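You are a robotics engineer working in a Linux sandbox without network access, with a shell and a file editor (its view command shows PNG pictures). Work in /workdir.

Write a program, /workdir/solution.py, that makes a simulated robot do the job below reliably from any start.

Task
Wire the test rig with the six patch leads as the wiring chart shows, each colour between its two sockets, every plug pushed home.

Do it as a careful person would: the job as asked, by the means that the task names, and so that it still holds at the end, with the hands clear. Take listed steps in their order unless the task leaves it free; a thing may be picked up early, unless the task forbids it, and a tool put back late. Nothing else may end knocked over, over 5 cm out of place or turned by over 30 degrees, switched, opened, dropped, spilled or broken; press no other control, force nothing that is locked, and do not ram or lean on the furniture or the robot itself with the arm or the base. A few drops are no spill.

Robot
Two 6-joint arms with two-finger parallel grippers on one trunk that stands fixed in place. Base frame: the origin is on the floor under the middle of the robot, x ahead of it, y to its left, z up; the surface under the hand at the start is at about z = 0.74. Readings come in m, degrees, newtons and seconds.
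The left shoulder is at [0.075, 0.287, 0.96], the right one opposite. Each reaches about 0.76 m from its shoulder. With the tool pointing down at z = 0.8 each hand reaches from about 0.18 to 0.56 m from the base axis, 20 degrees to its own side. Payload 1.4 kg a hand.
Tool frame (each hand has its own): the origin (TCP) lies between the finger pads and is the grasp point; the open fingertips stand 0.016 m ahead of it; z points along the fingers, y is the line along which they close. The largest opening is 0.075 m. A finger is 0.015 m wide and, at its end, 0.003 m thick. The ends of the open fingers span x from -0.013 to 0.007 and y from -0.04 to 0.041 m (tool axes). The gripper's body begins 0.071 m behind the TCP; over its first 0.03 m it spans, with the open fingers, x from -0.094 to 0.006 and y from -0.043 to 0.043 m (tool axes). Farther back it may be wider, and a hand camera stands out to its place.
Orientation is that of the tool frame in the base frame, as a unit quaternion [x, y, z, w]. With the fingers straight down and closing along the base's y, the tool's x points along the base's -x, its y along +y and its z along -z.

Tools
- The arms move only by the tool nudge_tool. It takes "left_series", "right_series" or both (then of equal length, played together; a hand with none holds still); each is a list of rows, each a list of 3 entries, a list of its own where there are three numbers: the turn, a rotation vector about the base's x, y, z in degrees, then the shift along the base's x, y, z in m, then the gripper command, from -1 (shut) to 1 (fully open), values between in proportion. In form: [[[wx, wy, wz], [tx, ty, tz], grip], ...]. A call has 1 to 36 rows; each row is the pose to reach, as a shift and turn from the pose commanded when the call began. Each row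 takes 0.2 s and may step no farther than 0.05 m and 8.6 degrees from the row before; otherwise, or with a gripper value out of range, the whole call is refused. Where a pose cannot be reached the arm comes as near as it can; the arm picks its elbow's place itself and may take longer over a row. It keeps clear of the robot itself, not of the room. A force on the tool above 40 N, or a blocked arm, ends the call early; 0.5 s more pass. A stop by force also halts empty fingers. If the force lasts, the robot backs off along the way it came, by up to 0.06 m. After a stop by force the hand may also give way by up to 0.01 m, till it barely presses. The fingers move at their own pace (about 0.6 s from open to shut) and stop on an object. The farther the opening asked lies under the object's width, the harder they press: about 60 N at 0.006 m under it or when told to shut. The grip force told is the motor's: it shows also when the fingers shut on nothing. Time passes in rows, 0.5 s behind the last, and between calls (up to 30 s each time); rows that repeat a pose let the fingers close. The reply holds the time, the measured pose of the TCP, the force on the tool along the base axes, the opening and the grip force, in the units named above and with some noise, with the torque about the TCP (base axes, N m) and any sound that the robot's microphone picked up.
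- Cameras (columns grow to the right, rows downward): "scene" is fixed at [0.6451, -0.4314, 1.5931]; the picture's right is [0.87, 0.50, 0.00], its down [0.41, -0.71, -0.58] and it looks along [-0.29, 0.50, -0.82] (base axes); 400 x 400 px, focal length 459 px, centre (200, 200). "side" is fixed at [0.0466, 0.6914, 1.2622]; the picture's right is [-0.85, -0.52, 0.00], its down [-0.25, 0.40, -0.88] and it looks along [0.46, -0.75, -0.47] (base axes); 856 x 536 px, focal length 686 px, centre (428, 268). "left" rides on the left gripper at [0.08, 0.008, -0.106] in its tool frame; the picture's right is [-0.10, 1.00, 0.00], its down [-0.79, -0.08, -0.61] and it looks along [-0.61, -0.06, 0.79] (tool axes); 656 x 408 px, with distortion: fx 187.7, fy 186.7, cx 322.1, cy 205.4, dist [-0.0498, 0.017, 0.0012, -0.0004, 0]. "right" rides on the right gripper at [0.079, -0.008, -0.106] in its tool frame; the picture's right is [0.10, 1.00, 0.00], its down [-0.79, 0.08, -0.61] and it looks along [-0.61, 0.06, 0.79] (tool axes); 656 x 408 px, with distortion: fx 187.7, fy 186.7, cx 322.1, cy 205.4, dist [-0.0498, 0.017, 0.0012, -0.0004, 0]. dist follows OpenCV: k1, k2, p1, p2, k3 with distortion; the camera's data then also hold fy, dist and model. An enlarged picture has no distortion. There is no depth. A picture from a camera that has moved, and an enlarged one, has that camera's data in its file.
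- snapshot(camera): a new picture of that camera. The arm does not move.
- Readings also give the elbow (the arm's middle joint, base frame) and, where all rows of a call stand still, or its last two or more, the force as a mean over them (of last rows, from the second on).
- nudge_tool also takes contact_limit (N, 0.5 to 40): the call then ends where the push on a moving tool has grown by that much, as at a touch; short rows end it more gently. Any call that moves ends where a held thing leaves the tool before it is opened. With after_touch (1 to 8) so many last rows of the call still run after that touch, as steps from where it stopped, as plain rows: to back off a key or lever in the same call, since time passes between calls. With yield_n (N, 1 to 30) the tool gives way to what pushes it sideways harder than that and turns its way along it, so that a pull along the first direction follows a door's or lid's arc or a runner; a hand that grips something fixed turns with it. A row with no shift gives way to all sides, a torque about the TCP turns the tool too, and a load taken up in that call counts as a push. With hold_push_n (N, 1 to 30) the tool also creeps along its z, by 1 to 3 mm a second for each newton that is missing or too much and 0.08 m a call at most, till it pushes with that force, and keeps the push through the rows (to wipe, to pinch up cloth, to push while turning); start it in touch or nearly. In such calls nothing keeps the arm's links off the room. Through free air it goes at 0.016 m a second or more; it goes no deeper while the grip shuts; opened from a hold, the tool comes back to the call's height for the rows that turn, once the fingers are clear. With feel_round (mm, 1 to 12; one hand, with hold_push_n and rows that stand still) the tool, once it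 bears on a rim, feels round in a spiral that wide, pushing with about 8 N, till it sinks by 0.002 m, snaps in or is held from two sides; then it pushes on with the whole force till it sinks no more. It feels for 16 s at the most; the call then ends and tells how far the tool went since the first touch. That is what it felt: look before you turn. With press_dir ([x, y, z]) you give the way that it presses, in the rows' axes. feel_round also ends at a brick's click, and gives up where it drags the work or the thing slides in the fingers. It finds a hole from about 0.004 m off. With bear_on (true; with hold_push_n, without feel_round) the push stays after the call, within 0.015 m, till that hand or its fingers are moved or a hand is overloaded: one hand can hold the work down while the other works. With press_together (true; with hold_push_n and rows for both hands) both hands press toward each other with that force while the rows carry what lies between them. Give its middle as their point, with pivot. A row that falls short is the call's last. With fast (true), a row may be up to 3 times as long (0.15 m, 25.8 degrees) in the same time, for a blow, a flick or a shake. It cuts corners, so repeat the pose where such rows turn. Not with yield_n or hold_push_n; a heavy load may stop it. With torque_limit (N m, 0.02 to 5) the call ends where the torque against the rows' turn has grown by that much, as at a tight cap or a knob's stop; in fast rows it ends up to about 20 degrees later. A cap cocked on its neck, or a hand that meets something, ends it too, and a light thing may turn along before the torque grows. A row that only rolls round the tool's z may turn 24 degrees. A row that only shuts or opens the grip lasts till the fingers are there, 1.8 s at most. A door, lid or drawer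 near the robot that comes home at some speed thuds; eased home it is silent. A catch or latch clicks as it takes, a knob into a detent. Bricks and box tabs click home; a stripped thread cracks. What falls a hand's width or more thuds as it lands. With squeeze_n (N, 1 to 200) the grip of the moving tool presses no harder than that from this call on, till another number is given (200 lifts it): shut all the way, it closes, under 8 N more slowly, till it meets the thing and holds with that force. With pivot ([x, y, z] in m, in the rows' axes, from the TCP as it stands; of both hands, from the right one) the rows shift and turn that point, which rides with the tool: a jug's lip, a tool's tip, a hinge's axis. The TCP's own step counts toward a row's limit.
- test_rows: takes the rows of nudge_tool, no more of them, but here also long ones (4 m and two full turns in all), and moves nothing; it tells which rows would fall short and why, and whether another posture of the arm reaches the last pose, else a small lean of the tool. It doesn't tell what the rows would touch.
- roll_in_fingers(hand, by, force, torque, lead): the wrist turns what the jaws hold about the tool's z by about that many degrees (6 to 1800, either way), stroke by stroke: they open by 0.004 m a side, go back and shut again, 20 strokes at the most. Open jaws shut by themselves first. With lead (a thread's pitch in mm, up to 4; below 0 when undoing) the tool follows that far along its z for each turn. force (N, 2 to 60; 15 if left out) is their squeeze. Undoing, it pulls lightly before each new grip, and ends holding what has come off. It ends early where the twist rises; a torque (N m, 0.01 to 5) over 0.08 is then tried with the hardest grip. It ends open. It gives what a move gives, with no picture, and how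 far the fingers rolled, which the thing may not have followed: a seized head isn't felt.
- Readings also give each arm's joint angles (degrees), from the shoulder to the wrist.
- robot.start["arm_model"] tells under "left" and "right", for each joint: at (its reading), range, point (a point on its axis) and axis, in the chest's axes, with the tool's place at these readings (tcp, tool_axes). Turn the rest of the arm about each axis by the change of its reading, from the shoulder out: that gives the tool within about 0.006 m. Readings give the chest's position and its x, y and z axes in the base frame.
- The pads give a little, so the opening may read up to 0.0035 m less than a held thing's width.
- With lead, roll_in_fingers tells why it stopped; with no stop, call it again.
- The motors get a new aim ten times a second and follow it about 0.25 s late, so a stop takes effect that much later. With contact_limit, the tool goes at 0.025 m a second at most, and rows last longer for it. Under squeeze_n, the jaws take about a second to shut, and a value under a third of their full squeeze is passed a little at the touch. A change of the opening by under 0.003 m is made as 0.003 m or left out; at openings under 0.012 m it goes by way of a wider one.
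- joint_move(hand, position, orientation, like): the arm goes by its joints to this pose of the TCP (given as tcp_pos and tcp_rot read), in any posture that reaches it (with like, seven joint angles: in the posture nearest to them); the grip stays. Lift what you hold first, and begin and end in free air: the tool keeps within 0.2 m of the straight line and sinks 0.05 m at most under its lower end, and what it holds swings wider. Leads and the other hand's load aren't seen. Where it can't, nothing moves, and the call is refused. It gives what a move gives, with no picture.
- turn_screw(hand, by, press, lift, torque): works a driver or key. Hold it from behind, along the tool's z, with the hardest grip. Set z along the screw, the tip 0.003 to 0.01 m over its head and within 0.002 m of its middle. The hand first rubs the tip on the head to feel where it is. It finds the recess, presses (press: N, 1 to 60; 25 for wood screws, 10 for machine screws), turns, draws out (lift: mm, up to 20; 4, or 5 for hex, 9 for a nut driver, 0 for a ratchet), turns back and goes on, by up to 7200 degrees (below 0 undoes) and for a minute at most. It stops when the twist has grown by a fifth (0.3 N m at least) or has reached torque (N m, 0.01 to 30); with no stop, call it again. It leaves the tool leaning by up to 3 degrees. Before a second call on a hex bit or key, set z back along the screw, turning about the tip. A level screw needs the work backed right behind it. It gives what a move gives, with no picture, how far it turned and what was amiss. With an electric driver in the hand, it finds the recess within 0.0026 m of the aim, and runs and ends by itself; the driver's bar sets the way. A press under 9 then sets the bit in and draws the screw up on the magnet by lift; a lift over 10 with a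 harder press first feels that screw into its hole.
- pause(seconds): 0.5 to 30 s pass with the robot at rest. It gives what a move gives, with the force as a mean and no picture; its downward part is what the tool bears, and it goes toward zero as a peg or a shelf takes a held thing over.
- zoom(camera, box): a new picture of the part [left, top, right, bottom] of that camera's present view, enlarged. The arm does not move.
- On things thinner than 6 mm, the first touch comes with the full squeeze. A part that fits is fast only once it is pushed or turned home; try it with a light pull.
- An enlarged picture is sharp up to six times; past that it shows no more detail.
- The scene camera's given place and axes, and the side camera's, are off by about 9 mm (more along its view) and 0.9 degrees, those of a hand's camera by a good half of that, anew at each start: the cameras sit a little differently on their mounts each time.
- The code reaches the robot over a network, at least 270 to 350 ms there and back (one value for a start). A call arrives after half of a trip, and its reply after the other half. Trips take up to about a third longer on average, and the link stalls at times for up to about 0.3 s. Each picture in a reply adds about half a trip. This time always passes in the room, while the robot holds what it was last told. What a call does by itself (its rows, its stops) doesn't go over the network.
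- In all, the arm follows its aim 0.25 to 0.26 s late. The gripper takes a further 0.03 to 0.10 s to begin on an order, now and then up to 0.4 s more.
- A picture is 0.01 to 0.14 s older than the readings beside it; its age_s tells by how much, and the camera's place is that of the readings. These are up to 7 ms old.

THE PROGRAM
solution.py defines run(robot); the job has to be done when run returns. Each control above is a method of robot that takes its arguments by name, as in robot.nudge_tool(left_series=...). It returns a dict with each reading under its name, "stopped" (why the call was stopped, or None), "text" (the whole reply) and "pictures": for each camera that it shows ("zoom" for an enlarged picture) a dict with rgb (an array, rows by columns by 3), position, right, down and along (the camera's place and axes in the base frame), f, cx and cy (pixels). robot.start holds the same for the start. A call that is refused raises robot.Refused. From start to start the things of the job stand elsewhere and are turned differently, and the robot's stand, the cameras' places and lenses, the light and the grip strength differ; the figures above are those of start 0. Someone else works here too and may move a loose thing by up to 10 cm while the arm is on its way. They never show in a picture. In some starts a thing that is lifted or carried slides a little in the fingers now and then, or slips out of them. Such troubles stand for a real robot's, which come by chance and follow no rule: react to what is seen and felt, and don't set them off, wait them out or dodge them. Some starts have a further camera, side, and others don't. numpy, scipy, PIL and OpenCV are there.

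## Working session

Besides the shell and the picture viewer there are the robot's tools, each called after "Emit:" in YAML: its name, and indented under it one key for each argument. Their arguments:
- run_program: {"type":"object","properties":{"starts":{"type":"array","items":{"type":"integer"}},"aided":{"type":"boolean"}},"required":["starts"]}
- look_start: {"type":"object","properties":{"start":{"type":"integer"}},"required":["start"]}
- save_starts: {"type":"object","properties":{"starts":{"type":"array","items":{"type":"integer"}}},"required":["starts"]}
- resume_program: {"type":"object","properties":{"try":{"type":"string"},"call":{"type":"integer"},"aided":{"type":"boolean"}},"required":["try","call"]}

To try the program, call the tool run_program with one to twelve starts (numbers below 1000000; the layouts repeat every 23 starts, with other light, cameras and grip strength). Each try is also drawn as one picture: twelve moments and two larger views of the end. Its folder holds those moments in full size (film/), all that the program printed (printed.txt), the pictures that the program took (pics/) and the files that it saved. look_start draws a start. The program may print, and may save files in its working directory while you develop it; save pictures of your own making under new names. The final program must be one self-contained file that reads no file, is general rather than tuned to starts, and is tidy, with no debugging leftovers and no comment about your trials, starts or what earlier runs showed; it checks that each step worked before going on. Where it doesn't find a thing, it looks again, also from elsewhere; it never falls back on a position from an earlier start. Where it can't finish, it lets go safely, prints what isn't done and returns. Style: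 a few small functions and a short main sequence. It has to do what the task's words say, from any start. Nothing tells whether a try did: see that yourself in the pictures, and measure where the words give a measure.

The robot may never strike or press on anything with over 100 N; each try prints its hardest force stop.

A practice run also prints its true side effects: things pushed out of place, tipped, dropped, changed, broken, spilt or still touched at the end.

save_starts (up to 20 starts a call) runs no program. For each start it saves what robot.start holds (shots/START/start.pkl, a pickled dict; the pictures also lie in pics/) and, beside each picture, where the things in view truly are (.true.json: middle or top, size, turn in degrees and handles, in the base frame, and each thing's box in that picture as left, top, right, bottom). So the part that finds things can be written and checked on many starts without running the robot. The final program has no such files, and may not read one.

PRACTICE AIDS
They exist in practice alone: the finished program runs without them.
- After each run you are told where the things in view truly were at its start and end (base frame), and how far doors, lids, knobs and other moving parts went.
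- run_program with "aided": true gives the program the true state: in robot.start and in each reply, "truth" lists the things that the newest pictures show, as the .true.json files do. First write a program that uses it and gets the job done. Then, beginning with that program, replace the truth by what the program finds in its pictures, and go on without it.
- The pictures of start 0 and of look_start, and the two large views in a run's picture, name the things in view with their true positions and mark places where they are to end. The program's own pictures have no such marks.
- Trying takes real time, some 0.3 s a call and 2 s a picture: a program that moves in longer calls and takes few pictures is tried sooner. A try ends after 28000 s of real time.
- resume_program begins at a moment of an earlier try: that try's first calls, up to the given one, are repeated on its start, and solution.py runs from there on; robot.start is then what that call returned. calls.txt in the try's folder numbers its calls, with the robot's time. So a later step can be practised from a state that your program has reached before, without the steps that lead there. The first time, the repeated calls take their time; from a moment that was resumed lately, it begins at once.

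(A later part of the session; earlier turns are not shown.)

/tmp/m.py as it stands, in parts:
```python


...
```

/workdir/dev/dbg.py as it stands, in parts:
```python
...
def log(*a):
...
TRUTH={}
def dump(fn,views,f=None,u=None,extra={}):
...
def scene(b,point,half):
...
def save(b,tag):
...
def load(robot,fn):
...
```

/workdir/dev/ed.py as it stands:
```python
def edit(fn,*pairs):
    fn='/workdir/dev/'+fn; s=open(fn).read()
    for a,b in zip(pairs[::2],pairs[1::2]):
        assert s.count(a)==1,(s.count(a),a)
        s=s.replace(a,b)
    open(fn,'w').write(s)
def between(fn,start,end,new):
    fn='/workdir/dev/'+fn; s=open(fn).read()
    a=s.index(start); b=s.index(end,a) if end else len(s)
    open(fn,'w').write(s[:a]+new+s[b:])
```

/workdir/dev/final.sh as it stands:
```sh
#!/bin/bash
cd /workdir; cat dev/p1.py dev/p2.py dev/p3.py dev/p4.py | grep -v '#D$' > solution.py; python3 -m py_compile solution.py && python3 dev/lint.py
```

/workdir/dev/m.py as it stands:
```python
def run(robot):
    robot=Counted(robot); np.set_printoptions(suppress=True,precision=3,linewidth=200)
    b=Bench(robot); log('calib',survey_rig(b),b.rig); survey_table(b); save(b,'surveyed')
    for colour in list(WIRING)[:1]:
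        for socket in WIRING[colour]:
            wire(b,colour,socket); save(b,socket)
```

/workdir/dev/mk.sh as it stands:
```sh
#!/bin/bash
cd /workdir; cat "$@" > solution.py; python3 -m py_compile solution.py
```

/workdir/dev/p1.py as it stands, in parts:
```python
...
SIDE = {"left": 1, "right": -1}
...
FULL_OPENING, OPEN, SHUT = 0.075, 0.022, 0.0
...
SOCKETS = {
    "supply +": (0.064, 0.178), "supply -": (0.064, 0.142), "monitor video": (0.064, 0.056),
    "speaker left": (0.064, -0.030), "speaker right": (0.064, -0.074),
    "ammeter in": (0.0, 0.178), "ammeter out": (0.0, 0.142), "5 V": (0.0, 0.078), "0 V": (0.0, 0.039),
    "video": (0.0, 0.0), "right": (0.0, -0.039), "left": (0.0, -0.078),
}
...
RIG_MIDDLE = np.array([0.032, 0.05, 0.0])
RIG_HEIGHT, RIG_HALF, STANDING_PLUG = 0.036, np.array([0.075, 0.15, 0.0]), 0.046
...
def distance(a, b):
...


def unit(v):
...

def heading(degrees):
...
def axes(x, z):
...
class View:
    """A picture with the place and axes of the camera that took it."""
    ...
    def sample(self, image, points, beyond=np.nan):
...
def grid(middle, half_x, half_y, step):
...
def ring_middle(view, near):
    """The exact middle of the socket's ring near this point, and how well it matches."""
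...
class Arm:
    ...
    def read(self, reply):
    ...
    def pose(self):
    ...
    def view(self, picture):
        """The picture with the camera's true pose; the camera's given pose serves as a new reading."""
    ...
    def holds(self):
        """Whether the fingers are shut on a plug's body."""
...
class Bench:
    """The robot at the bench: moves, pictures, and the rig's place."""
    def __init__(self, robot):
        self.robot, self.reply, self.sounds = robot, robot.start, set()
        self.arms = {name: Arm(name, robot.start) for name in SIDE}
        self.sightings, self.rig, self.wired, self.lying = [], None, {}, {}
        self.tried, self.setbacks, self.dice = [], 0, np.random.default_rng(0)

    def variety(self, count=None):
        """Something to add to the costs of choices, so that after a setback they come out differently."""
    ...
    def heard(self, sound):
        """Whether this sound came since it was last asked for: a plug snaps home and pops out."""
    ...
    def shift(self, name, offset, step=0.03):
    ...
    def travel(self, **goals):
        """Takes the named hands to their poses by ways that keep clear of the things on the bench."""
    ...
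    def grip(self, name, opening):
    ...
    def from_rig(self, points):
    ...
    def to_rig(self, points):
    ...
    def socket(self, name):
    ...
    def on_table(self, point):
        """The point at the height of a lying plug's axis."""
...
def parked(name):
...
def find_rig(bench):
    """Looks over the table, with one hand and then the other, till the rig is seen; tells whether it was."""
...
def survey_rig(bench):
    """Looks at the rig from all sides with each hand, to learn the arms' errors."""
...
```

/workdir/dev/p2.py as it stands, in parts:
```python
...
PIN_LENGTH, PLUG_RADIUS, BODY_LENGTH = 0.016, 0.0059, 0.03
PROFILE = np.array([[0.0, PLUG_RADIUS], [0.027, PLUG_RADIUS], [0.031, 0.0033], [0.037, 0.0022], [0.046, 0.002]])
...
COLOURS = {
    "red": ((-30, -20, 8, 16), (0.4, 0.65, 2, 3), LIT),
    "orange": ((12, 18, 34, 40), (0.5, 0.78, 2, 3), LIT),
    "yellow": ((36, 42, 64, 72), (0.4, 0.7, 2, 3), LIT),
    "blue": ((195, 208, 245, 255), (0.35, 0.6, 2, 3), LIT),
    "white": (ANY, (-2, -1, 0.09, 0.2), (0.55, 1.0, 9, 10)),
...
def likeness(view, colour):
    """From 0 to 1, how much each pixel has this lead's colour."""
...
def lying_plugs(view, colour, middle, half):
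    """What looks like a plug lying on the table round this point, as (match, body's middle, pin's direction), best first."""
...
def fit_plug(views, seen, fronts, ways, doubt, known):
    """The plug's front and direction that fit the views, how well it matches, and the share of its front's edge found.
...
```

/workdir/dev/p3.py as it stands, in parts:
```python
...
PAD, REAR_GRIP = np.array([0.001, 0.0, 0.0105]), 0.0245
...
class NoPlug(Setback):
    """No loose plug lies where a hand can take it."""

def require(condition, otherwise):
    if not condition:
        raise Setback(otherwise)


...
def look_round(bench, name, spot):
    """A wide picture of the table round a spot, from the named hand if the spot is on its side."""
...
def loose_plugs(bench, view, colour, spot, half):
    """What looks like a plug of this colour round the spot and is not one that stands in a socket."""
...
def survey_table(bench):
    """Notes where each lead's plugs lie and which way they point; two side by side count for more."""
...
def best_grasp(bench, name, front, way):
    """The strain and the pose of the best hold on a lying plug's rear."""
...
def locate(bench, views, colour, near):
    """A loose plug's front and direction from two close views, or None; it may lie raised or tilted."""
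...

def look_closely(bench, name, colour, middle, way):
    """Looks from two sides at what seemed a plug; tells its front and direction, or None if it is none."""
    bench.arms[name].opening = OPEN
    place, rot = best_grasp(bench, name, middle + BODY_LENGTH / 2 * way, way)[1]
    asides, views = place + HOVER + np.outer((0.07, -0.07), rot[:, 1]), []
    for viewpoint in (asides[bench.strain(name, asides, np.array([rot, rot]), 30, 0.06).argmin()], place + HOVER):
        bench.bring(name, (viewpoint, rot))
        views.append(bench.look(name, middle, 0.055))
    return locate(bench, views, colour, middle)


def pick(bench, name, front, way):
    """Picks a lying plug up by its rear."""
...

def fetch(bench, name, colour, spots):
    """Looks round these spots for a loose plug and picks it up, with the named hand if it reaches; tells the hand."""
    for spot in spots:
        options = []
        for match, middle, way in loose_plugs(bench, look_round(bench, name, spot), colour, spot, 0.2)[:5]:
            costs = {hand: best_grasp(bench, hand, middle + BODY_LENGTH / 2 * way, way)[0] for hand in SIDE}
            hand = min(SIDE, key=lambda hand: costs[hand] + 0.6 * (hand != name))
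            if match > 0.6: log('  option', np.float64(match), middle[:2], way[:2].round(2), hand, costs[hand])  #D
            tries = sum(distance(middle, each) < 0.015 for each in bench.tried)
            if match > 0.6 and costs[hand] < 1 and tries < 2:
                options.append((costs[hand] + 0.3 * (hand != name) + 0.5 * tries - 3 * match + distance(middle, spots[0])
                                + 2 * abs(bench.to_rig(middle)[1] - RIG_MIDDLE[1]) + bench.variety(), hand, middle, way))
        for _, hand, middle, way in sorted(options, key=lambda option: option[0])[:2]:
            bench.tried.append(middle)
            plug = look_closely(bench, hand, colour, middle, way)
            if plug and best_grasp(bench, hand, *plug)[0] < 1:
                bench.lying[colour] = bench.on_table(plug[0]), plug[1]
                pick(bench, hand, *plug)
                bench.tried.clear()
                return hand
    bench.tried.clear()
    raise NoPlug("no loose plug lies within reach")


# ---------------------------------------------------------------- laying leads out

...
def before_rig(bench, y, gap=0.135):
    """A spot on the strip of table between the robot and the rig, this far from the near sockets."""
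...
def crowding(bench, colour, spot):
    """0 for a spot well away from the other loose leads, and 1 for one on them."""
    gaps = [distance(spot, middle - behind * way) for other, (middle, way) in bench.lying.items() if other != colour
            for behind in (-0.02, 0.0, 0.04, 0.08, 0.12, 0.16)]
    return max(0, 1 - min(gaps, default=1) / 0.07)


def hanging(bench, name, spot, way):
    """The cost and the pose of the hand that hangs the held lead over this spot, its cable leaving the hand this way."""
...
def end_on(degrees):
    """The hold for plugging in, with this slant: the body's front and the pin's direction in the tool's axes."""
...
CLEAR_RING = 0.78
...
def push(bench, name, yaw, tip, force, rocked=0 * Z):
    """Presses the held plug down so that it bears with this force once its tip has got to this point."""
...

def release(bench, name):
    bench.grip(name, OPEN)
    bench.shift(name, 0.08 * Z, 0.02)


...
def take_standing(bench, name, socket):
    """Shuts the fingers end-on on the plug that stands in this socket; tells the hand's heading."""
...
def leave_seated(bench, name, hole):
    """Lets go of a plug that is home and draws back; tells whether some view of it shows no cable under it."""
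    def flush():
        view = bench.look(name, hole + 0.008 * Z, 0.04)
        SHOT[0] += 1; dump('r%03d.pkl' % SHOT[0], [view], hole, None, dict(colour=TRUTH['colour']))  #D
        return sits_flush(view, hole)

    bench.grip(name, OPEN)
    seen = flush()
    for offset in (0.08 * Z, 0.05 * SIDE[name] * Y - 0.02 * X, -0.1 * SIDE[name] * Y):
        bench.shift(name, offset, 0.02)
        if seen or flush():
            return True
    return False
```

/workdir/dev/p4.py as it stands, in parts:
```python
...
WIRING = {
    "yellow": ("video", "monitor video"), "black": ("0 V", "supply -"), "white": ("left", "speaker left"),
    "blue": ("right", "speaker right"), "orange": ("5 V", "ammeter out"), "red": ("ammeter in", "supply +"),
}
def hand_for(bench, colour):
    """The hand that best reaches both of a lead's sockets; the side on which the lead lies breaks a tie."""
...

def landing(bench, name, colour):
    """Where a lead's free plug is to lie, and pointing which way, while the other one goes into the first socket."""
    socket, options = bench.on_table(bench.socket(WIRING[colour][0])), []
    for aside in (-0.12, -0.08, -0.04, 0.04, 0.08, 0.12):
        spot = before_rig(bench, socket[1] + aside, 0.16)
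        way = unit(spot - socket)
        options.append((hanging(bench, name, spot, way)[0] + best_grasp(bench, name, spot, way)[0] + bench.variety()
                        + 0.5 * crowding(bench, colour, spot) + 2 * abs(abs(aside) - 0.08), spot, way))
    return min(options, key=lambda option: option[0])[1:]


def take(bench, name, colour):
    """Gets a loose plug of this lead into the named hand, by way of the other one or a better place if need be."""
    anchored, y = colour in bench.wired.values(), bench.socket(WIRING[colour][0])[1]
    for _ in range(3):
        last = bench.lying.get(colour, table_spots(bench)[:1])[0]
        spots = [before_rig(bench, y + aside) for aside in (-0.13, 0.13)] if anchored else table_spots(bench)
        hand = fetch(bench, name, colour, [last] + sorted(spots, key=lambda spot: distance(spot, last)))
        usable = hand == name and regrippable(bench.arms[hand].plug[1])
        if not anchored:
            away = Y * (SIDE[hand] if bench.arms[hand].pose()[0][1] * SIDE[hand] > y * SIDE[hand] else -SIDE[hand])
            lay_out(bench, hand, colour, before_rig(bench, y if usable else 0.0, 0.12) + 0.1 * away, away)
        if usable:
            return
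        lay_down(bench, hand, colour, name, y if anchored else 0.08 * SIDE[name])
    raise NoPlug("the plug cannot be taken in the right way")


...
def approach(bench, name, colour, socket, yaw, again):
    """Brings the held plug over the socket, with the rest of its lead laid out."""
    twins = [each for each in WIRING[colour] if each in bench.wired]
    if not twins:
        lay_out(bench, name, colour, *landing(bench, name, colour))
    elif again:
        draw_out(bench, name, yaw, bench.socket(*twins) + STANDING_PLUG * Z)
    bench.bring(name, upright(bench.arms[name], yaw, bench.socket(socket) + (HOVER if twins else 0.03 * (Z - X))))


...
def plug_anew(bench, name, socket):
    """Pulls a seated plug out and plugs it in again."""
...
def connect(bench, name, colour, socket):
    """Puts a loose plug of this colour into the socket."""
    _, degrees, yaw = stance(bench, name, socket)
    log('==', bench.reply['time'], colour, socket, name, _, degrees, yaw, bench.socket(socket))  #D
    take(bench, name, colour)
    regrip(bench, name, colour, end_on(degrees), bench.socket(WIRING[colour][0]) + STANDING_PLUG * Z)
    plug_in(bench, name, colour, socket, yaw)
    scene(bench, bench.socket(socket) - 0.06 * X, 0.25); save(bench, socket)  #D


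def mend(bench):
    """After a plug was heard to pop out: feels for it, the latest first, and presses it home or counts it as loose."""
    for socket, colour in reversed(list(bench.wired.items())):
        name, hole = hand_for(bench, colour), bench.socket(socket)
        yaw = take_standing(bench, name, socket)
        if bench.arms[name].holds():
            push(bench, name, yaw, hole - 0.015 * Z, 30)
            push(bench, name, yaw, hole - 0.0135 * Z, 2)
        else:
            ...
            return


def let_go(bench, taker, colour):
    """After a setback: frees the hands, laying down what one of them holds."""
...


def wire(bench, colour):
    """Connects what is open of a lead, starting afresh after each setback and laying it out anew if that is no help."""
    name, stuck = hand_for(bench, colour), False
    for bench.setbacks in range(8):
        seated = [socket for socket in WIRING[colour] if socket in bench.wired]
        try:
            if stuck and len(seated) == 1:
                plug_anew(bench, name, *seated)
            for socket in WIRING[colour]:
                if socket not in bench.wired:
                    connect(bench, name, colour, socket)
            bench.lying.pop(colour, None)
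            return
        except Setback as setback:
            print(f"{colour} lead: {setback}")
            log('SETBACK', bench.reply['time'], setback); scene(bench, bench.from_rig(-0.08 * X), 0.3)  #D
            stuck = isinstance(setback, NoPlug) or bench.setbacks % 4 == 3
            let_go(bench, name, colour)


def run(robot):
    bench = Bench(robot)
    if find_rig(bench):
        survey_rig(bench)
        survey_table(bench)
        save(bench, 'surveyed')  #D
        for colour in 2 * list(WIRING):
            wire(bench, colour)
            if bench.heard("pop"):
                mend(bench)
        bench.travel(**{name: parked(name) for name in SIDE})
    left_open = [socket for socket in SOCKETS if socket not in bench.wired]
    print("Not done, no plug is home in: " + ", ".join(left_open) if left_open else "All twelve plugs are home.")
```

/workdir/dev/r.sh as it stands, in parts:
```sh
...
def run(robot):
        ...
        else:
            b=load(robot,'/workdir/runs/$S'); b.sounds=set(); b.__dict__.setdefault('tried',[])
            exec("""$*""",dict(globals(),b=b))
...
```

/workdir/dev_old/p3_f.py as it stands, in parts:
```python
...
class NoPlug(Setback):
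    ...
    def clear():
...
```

View /workdir/v/a.png

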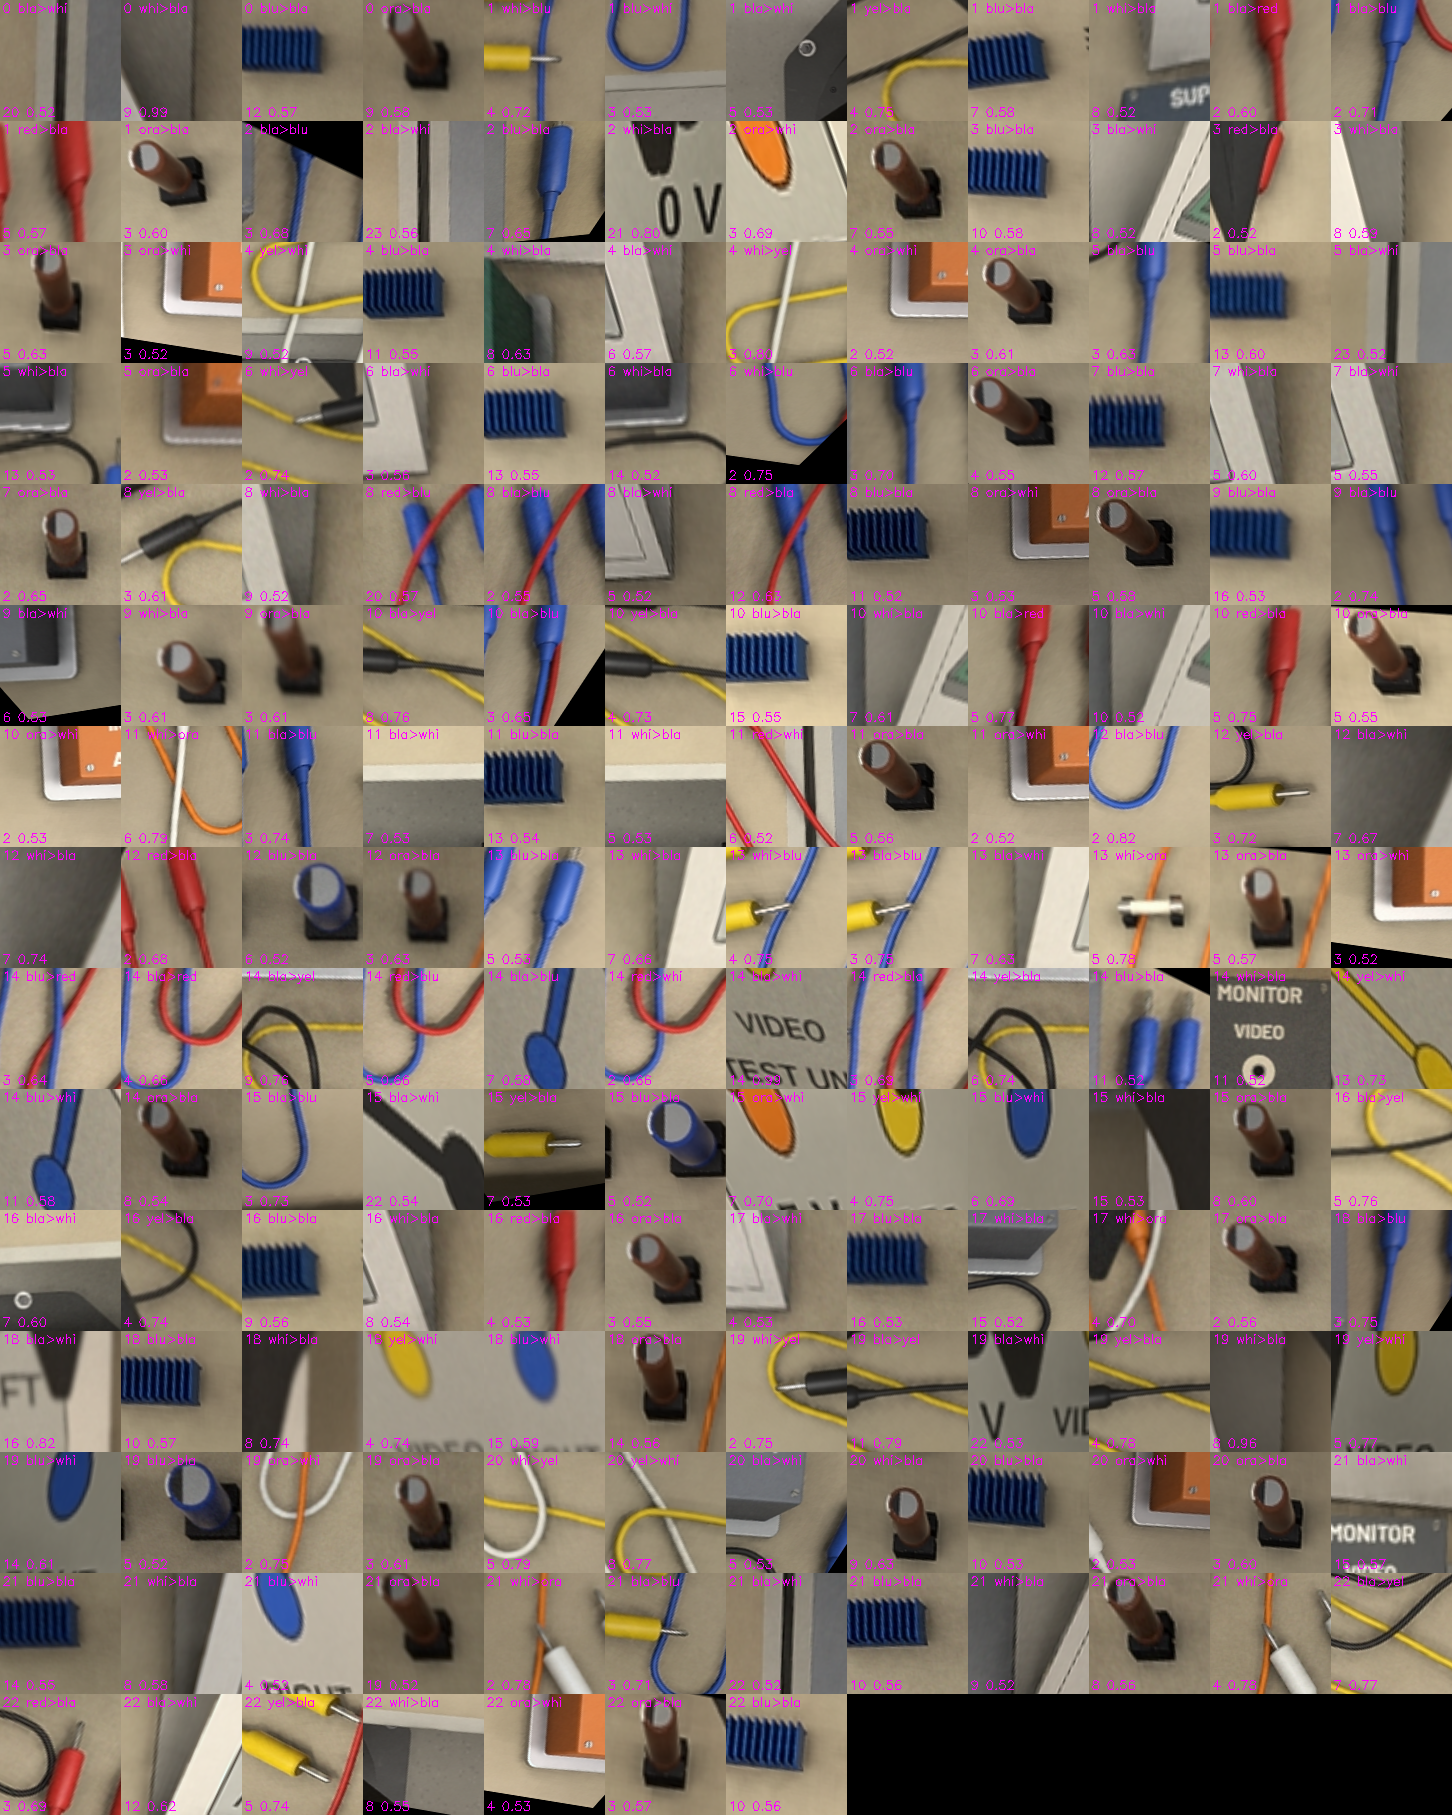

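```bash
cd /workdir; cat > dev/lib.py <<'E'
import sys,os,pickle,glob,json,numpy as np,cv2
os.makedirs('/tmp/w',exist_ok=True); os.chdir('/tmp/w')
exec(''.join(open(f'/workdir/dev/{p}.py').read() for p in ('p1','p2','p3','p4','dbg')))
np.set_printoptions(suppress=True,precision=3,linewidth=200,legacy='1.25')
class R0:
    start={}; Refused=KeyError
def state_of(fn):
    b=load(R0(),'/workdir/runs/'+fn); b.sounds=set(); return b
def views_of(fn):
    vs,f,u,ex=pickle.load(open(fn,'rb')); out=[]
    for p,pl,ro,fi in vs:
        v=View(dict(p,rgb=cv2.imdecode(p['rgb'],1).astype(np.float32)/0.85),pl,ro); v.fingers=fi; out.append(v)
    return out,f,u,ex
def view_of(png,cast=1):
    j=json.load(open(png[:-3]+'json')); j['rgb']=(cv2.imread(png)[...,::-1]/cast).astype(np.float32); return View(j)
E
cat > /tmp/t.py <<'E'
exec(open('/workdir/dev/lib.py').read())
b=state_of('034_start2319/state_239.pkl')
for rig,blue in (([0.398,-0.11,0.776,0],(np.array([0.41,-0.25,0.746]),heading(-12))),([0.448,-0.06,0.776,0],(np.array([0.44,-0.2,0.746]),heading(0))),([0.498,0.04,0.776,0],(np.array([0.44,-0.1,0.746]),heading(0)))):
  b.rig=np.array(rig); b.lying={'blue':blue}; b.setbacks=0
  for colour in ('white','red'):
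    name=hand_for(b,colour); b.arms[name].plug=end_on(20); socket=b.on_table(b.socket(WIRING[colour][0])); o=[]
    for aside in (-0.12,-0.08,-0.04,0.04,0.08,0.12):
        spot=before_rig(b,socket[1]+aside,0.16); way=unit(spot-socket)
        o.append('%.2f/%.2f/%.1f'%(hanging(b,name,spot,way)[0],best_grasp(b,name,spot,way)[0],crowding(b,colour,spot)))
    print(rig[0],colour,name,*o)
E
python3 /tmp/t.py
```

```text
0.398 white right 0.16/0.00/0.0 0.18/0.00/0.3 0.22/0.00/0.8 0.22/0.00/0.0 0.21/0.00/0.0 0.23/0.00/0.0
0.398 red left 0.22/0.00/0.0 0.20/0.00/0.0 0.21/0.00/0.0 0.21/0.00/0.0 0.20/0.00/0.0 0.18/0.00/0.0
0.448 white right 0.14/0.00/0.2 0.16/0.00/0.7 0.20/0.00/0.7 0.19/0.00/0.0 0.18/0.00/0.0 0.19/0.00/0.0
0.448 red left 0.16/0.00/0.0 0.16/0.00/0.0 0.17/0.00/0.0 0.17/0.00/0.0 0.16/0.00/0.0 0.14/0.00/0.0
0.498 white left 0.14/0.12/0.1 0.11/0.04/0.6 0.12/0.00/0.6 0.12/0.00/0.0 0.12/0.00/0.0 0.12/0.00/0.0
0.498 red left 0.10/0.00/0.0 0.11/0.00/0.0 0.12/0.00/0.0 0.12/0.00/0.0 0.12/0.00/0.0 0.12/0.00/0.0
```

```bash
cd /workdir; cat > dev/t58.py <<'E'
# dataset of located lying plugs (two close views each)
exec(open('/workdir/dev/lib.py').read())
out=[]
for fn in sorted(glob.glob('/workdir/runs/03[1-4]_*/o*.pkl')):
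    vs,f,u,ex=pickle.load(open(fn,'rb'))
    if f is not None and 0.738<f[2]<0.80 and len(vs)==2: out.append(fn)
b=state_of('034_start2319/state_239.pkl'); b.wired={}; b.rig=np.array([0.9,0,0.776,0])
for d,ns,colour,near in (('4608',(380,382),'blue',(0,0)),('4608',(482,484),'blue',0),('4612',(312,314),'white',0),('4612',(263,265),'white',0)):
    vs=[view_of(f'/workdir/runs/039_start{d}/pics/{n}_zoom.png') for n in ns]
    c=[v.place+(r:=v.rot@np.r_[(np.array([328,204])-v.centre)/v.focal,1])*(0.746-v.place[2])/r[2] for v in vs]
    # shift the first view so that both centres agree, as the calibration would
    vs[0].place=vs[0].place+c[1]-c[0]
    for k,(m,mid,way) in enumerate(lying_plugs(vs[1],colour,c[1],0.06)[:2]):
        seen=[likeness(v,colour) for v in vs[1:]]; TRUTH['colour']=colour
        f,u,mm,e=fit_plug(vs[1:],seen,np.array([mid+0.015*way,mid-0.015*way]),np.array([way,-way]),0,lambda f,u:[1000*(f[2]-0.746),50*u[2]])
        fn=f'/workdir/dev/h_{d}_{ns[0]}_{k}.pkl'; dump(fn,[vs[1],vs[1]],f,u,dict(colour=colour)); out.append(fn); print(d,ns,k,round(m,2),round(mm,2),e)
json.dump(out,open('/workdir/dev/close.json','w')); print(len(out))
E
python3 dev/t58.py; cat > dev/t59.py <<'E'
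exec(open('/workdir/dev/lib.py').read())
rows=[]
for fn in json.load(open('/workdir/dev/close.json')):
    vs,f,u,ex=views_of(fn); colour=ex['colour']; side=unit(np.cross(Z,u)); best={}
    for other in COLOURS:
        if other==colour: continue
        seen=[likeness(v,other) for v in vs]
        bs=np.arange(0.001,0.05,0.001) if other in('white','black') else np.arange(-0.014,0.05,0.001)
        top=f-bs[:,None,None]*u+np.array([-0.001,0,0.001])[None,:,None]*side+(np.interp(bs,*PROFILE.T,left=0.002)+0.001)[:,None,None]*Z
        over=[np.convolve(np.nan_to_num(v.sample(s,top)).min(axis=1),np.ones(3)/3).max() for v,s in zip(vs,seen)]
        bes=[]
        for v,s in zip(vs,seen):
            m=0
            for sg in(1,-1):
                p=f-(REAR_GRIP+np.arange(-0.008,0.0081,0.001))[:,None,None]*u+sg*np.arange(0.0065,0.0126,0.0005)[None,:,None]*side-0.003*Z
                m=max(m,cv2.erode(np.nan_to_num(v.sample(s,p)),np.ones((1,5)),borderValue=0).max(axis=1).mean())
            bes.append(m)
        rows.append((max(min(over),bes[1]),over,bes,other,fn))
pickle.dump(rows,open('/tmp/rows.pkl','wb'))
rows.sort(key=lambda r:-r[0]); print([sum(r[0]>t for r in rows) for t in(0.9,0.7,0.5,0.3,0.2,0.1)])
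tiles=[]
for sc,over,bes,other,fn in rows[:60]:
    vs,f,u,ex=views_of(fn); side=unit(np.cross(Z,u))
    p=f-np.arange(-0.022,0.06,0.0005)[:,None,None]*u+np.arange(-0.03,0.03,0.0005)[None,:,None]*side
    im=np.ascontiguousarray(vs[1].sample(vs[1].rgb,p,0)[...,::-1].clip(0,255).astype(np.uint8))
    for y,t in((11,other+' '+fn.split('/')[-2][-4:]),(146,'o %.1f %.1f'%tuple(over)),(160,'b %.1f %.1f'%tuple(bes))): cv2.putText(im,t,(2,y),0,0.42,(255,0,255),1)
    tiles.append(im)
cv2.imwrite('/workdir/v/a.png',np.vstack([np.hstack(tiles[r:r+12]) for r in range(0,60,12)]))
E
python3 dev/t59.py
```

```text
4608 (380, 382) 0 0.78 0.66 0.75
4608 (380, 382) 1 0.58 -0.06 0.0
4608 (482, 484) 0 0.74 0.81 0.5
4612 (312, 314) 0 0.76 0.72 1.0
4612 (263, 265) 0 0.69 -0.03 0.0
4612 (263, 265) 1 0.62 0.63 0.5
386
[5, 13, 24, 49, 89, 140]
```

View /workdir/v/a.png

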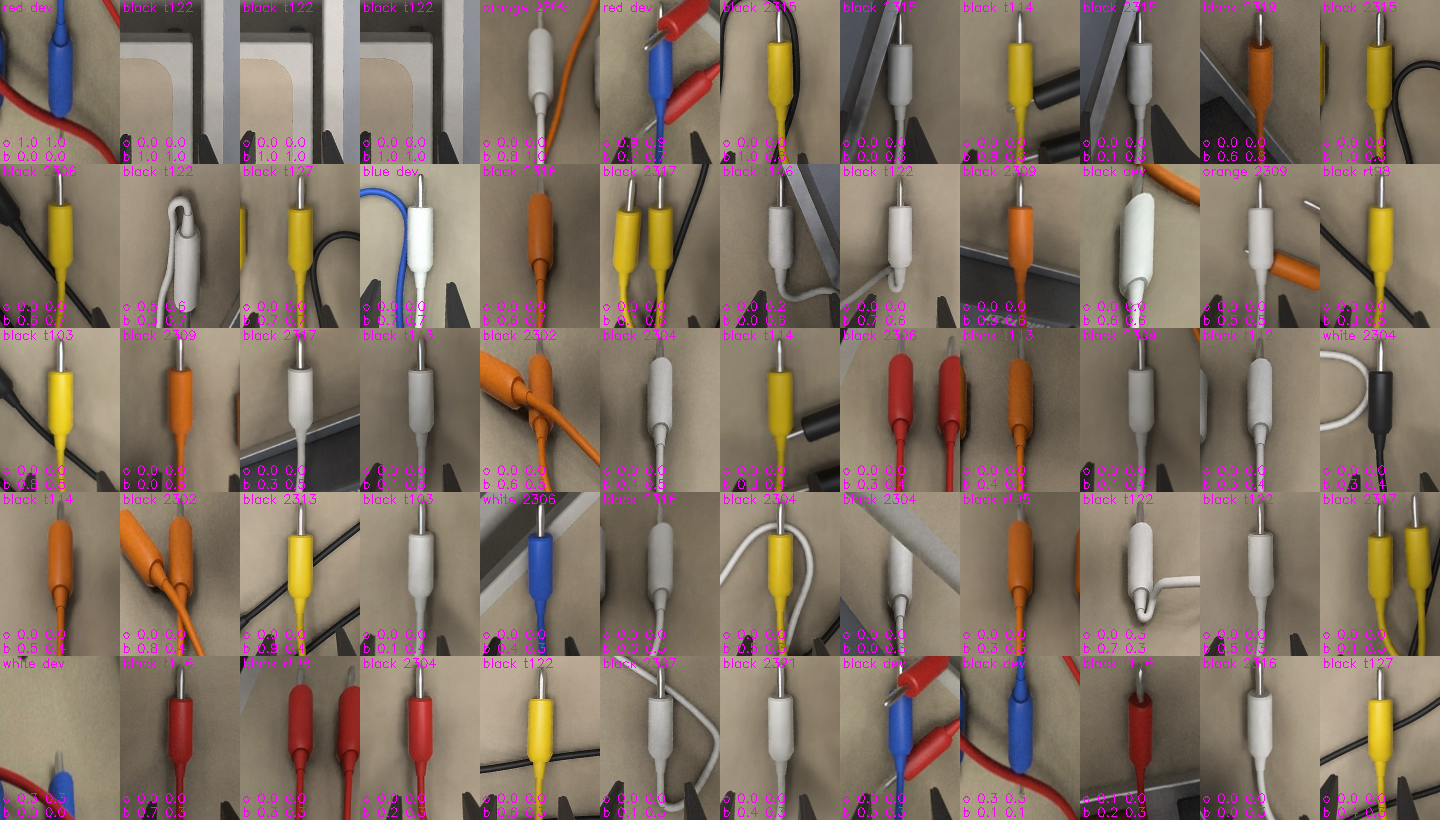

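```bash
cd /workdir; for p in 1 2 3 4; do cp dev/p$p.py dev_old/p${p}_h.py; done; cat > /tmp/e.py <<'E'
import sys; sys.path.insert(0,'/workdir/dev')
from ed import *
edit('p3.py','''def require(''','''class Blocked(NoPlug):
    """Another loose lead would be lifted along with the plug."""

    def __init__(self, by):
        super().__init__(f"the {by} lead lies in the way")
        self.by = by


def require(''',
'''def look_closely(bench, name, colour, middle, way):
    """Looks from two sides at what seemed a plug; tells its front and direction, or None if it is none."""
''','''def in_the_way(views, other, front, way):
    """Whether a lead of the other colour lies over this plug, or so close beside its rear that it would be gripped too.

    The pin's metal cannot be told from a white or a black cable."""
    behind = np.arange(0.001 if other in ("white", "black") else -PIN_LENGTH, PROFILE[-1, 0], 0.001)
    spine = front - np.outer(behind, way) + np.outer(np.interp(behind, *PROFILE.T, left=0.002) + 0.001, Z)
    flanks = front - REAR_GRIP * way + grid(-0.003 * Z, 0.008, 0.0125, 0.0005) @ axes(way, Z).T

    def found(view, points, width):
        return cv2.erode(np.nan_to_num(view.sample(likeness(view, other), points)), np.ones((1, width))).max(axis=1).mean()

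    TRUTH['way'] = found(views[0], spine[None], 2), found(views[-1], spine[None], 2), found(views[-1], flanks, 5)  #D
    if max(TRUTH['way']) > 0.4: log('  in the way', other, np.array(TRUTH['way']))  #D
    return min(found(view, spine[None], 2) for view in views) > 0.55 or found(views[-1], flanks, 5) > 0.55


def look_closely(bench, name, middle, way):
    """Two close views, from different sides, of what seems a plug."""
''','''    return locate(bench, views, colour, middle)
''','''    return views
''',
'''def fetch(bench, name, colour, spots):
    """Looks round these spots for a loose plug and picks it up, with the named hand if it reaches; tells the hand."""
''','''def fetch(bench, name, colour, spots):
''')
between('p3.py','def fetch(','# ---------------------------------------------------------------- laying leads out','''def candidates(bench, name, colour, spot, last):
    """What looks like a loose plug round the spot, as (hand, middle, direction), the easiest to take first."""
    options = []
    for match, middle, way in loose_plugs(bench, look_round(bench, name, spot), colour, spot, 0.2)[:5]:
        costs = {hand: best_grasp(bench, hand, middle + BODY_LENGTH / 2 * way, way)[0] for hand in SIDE}
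        hand = min(SIDE, key=lambda hand: costs[hand] + 0.6 * (hand != name))
        if match > 0.6: log('  option', np.float64(match), middle[:2], way[:2].round(2), hand, costs[hand])  #D
        tries = sum(distance(middle, each) < 0.015 for each in bench.tried)
        if match > 0.6 and costs[hand] < 1 and tries < 2:
            options.append((costs[hand] + 0.3 * (hand != name) + 0.5 * tries - 3 * match + distance(middle, last)
                            + 2 * abs(bench.to_rig(middle)[1] - RIG_MIDDLE[1]) + bench.variety(), hand, middle, way))
    return [option[1:] for option in sorted(options, key=lambda option: option[0])]


def fetch(bench, name, colour, spots):
    """Looks round these spots for a loose plug and picks it up, with the named hand if it reaches; tells the hand."""
    bench.tried.clear()
    for spot in spots:
        blockers = []
        for hand, middle, way in candidates(bench, name, colour, spot, spots[0])[:2]:
            bench.tried.append(middle)
            views = look_closely(bench, hand, middle, way)
            plug = locate(bench, views, colour, middle)
            if plug and best_grasp(bench, hand, *plug)[0] < 1:
                bench.lying[colour] = bench.on_table(plug[0]), plug[1]
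                others = [other for other in bench.lying if other != colour and in_the_way(views, other, *plug)]
                if not others or bench.blocked.count(colour) >= 2:
                    pick(bench, hand, *plug)
                    return hand
                blockers += others
        if blockers:
            bench.blocked.append(colour)
            raise Blocked(blockers[0])
    raise NoPlug("no loose plug lies within reach")


''')
edit('p3.py',"min(gaps, default=1) / 0.07)","min(gaps, default=1) / 0.12)",
'''def release(bench, name):
    bench.grip(name, OPEN)
    bench.shift(name, 0.08 * Z, 0.02)
''','''def withdraw(bench, name):
    """Draws a hand that is just over the plugs farther up and back, out of any loop of cable round its fingers."""
    bench.shift(name, 0.08 * unit(Z - bench.arms[name].pose()[1][:, 2]), 0.015)


def release(bench, name):
    bench.grip(name, OPEN)
    bench.shift(name, 0.08 * Z, 0.02)
    withdraw(bench, name)
''','''        if seen or flush():
            return True
    return False
''','''        seen = seen or flush()
        if seen:
            break
    withdraw(bench, name)
    return seen
''')
edit('p1.py',"self.tried, self.setbacks, self.dice = [], 0, np.random.default_rng(0)","self.tried, self.blocked, self.setbacks, self.dice = [], [], 0, np.random.default_rng(0)")
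edit('p4.py','''def landing(bench, name, colour):
    """Where a lead's free plug is to lie, and pointing which way, while the other one goes into the first socket."""
    socket, options = bench.on_table(bench.socket(WIRING[colour][0])), []
    for aside in (-0.12, -0.08, -0.04, 0.04, 0.08, 0.12):
        spot = before_rig(bench, socket[1] + aside, 0.16)
        way = unit(spot - socket)
''','''def seated(bench, colour):
    return [socket for socket in WIRING[colour] if socket in bench.wired]


def landing(bench, name, colour, socket):
    """Where a lead's free plug is to lie, and pointing which way, while the other one goes into this socket."""
    hole, options = bench.on_table(bench.socket(socket)), []
    for aside in (-0.12, -0.08, -0.04, 0.04, 0.08, 0.12):
        spot = before_rig(bench, hole[1] + aside, 0.16)
        way = unit(spot - hole)
''',
'''anchored, y = colour in bench.wired.values(), bench''','''anchored, y = seated(bench, colour), bench''',
'''    twins = [each for each in WIRING[colour] if each in bench.wired]
''','''    twins = seated(bench, colour)
''',"*landing(bench, name, colour))","*landing(bench, name, colour, socket))",
"end_on(degrees), bench.socket(WIRING[colour][0]) + STANDING_PLUG * Z)","end_on(degrees), bench.socket([*seated(bench, colour), socket][0]) + STANDING_PLUG * Z)")
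between('p4.py','def mend(','def let_go','''def press_again(bench):
    """Feels for a plug that has come loose, the latest first, and presses it home or counts its socket as open."""
    for socket, colour in reversed(list(bench.wired.items())):
        name, hole = hand_for(bench, colour), bench.socket(socket)
        yaw = take_standing(bench, name, socket)
        if bench.arms[name].holds():
            push(bench, name, yaw, hole - 0.015 * Z, 30)
            push(bench, name, yaw, hole - 0.0135 * Z, 2)
        else:
            del bench.wired[socket]
        release(bench, name)
        if bench.heard("snap") or socket not in bench.wired:
            return


def inspect(bench):
    """Looks at the rig with each hand for plugs that have come out, and feels for one that was only heard to."""
    views = [look_round(bench, name, bench.from_rig(RIG_MIDDLE + 0.05 * SIDE[name] * Y)) for name in SIDE]
    empty = [socket for socket in bench.wired
             if any(ring_middle(view, bench.socket(socket))[1] > CLEAR_RING for view in views)]
    log('INSPECT', empty, [[round(float(ring_middle(view, bench.socket(s))[1]), 2) for s in SOCKETS] for view in views])  #D
    for socket in empty:
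        del bench.wired[socket]
    if bench.heard("pop") and not empty:
        press_again(bench)


''')
between('p4.py','def wire(',None,'''def wire(bench, colour):
    """Connects what is open of a lead, starting afresh after each setback and laying it out anew if that is no help."""
    name, stuck = hand_for(bench, colour), False
    for bench.setbacks in range(8):
        try:
            if stuck and len(seated(bench, colour)) == 1:
                plug_anew(bench, name, *seated(bench, colour))
            for socket in WIRING[colour]:
                if socket not in bench.wired:
                    connect(bench, name, colour, socket)
            if "pop" in bench.sounds:
                inspect(bench)
            require(len(seated(bench, colour)) == 2, "a plug has come out again")
            bench.lying.pop(colour, None)
            return
        except Setback as setback:
            print(f"{colour} lead: {setback}")
            log('SETBACK', bench.reply['time'], setback); scene(bench, bench.from_rig(-0.08 * X), 0.3)  #D
            stuck = isinstance(setback, NoPlug) or bench.setbacks % 4 == 3
            let_go(bench, name, colour)
            if isinstance(setback, Blocked) and not seated(bench, colour) and setback.by not in bench.blocked:
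                wire(bench, setback.by)


def wire_all(bench):
    """Wires the leads, looks the rig over and takes the hands away; goes over it again while something is amiss."""
    for _ in range(3):
        for colour in WIRING:
            wire(bench, colour)
        inspect(bench)
        bench.travel(**{name: parked(name) for name in SIDE})
        if len(bench.wired) == len(SOCKETS) and "pop" not in bench.sounds:
            return


def run(robot):
    bench = Bench(robot)
    if find_rig(bench):
        survey_rig(bench)
        survey_table(bench)
        save(bench, 'surveyed')  #D
        wire_all(bench)
    left_open = [socket for socket in SOCKETS if socket not in bench.wired]
    print("Not done, no plug is home in: " + ", ".join(left_open) if left_open else "All twelve plugs are home.")
''')
E
python3 /tmp/e.py; dev/final.sh; sed -i "s/b.__dict__.setdefault('tried',\[\])/b.__dict__.setdefault('blocked',[])/" dev/r.sh
cat > dev/t60.py <<'E'
exec(open('/workdir/dev/lib.py').read())
fs=json.load(open('/workdir/dev/close.json')); order=list(WIRING); n=0
for fn in fs:
    vs,f,u,ex=views_of(fn); c=ex['colour']
    if '4608_380' in fn: f,u=f-0.03*u,-u
    for o in order[order.index(c)+1:]:
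        if in_the_way(vs,o,f,u) or '4608_380_0' in fn and o=='red': print('/'.join(fn.split('/')[-2:]),c,o,np.round(TRUTH['way'],2))
E
python3 dev/t60.py
```

```text
1478 lines 154 functions; longest [(22, 'enter'), (23, 'fit_plug'), (23, 'meeting'), (25, 'regrip')] max width 125 wide 0
032_start106/o001.pkl yellow blue [1. 1. 0.]
032_start114/o009.pkl yellow black [0.   0.   0.81]
032_start114/o011.pkl yellow black [0.   0.   0.56]
032_start127/o001.pkl yellow black [0.   0.   0.91]
034_start2306/o009.pkl yellow black [0.   0.   0.86]
034_start2309/o029.pkl white orange [0. 0. 1.]
034_start2309/o039.pkl white orange [0.   0.   0.55]
034_start2315/o001.pkl yellow black [0.   0.   0.99]
034_start2315/o009.pkl yellow black [0.   0.   0.96]
034_start2317/o008.pkl yellow black [0.   0.   0.83]
dev/h_4608_380_0.pkl blue red [1. 1. 0.]
dev/h_4608_482_0.pkl blue red [1.   1.   0.78]
dev/h_4612_312_0.pkl white blue [0.   0.   0.68]
dev/h_4612_263_1.pkl white orange [0.7 0.7 0. ]
```

```bash
cd /workdir; dev/r.sh -
```

```text
(no output)
```

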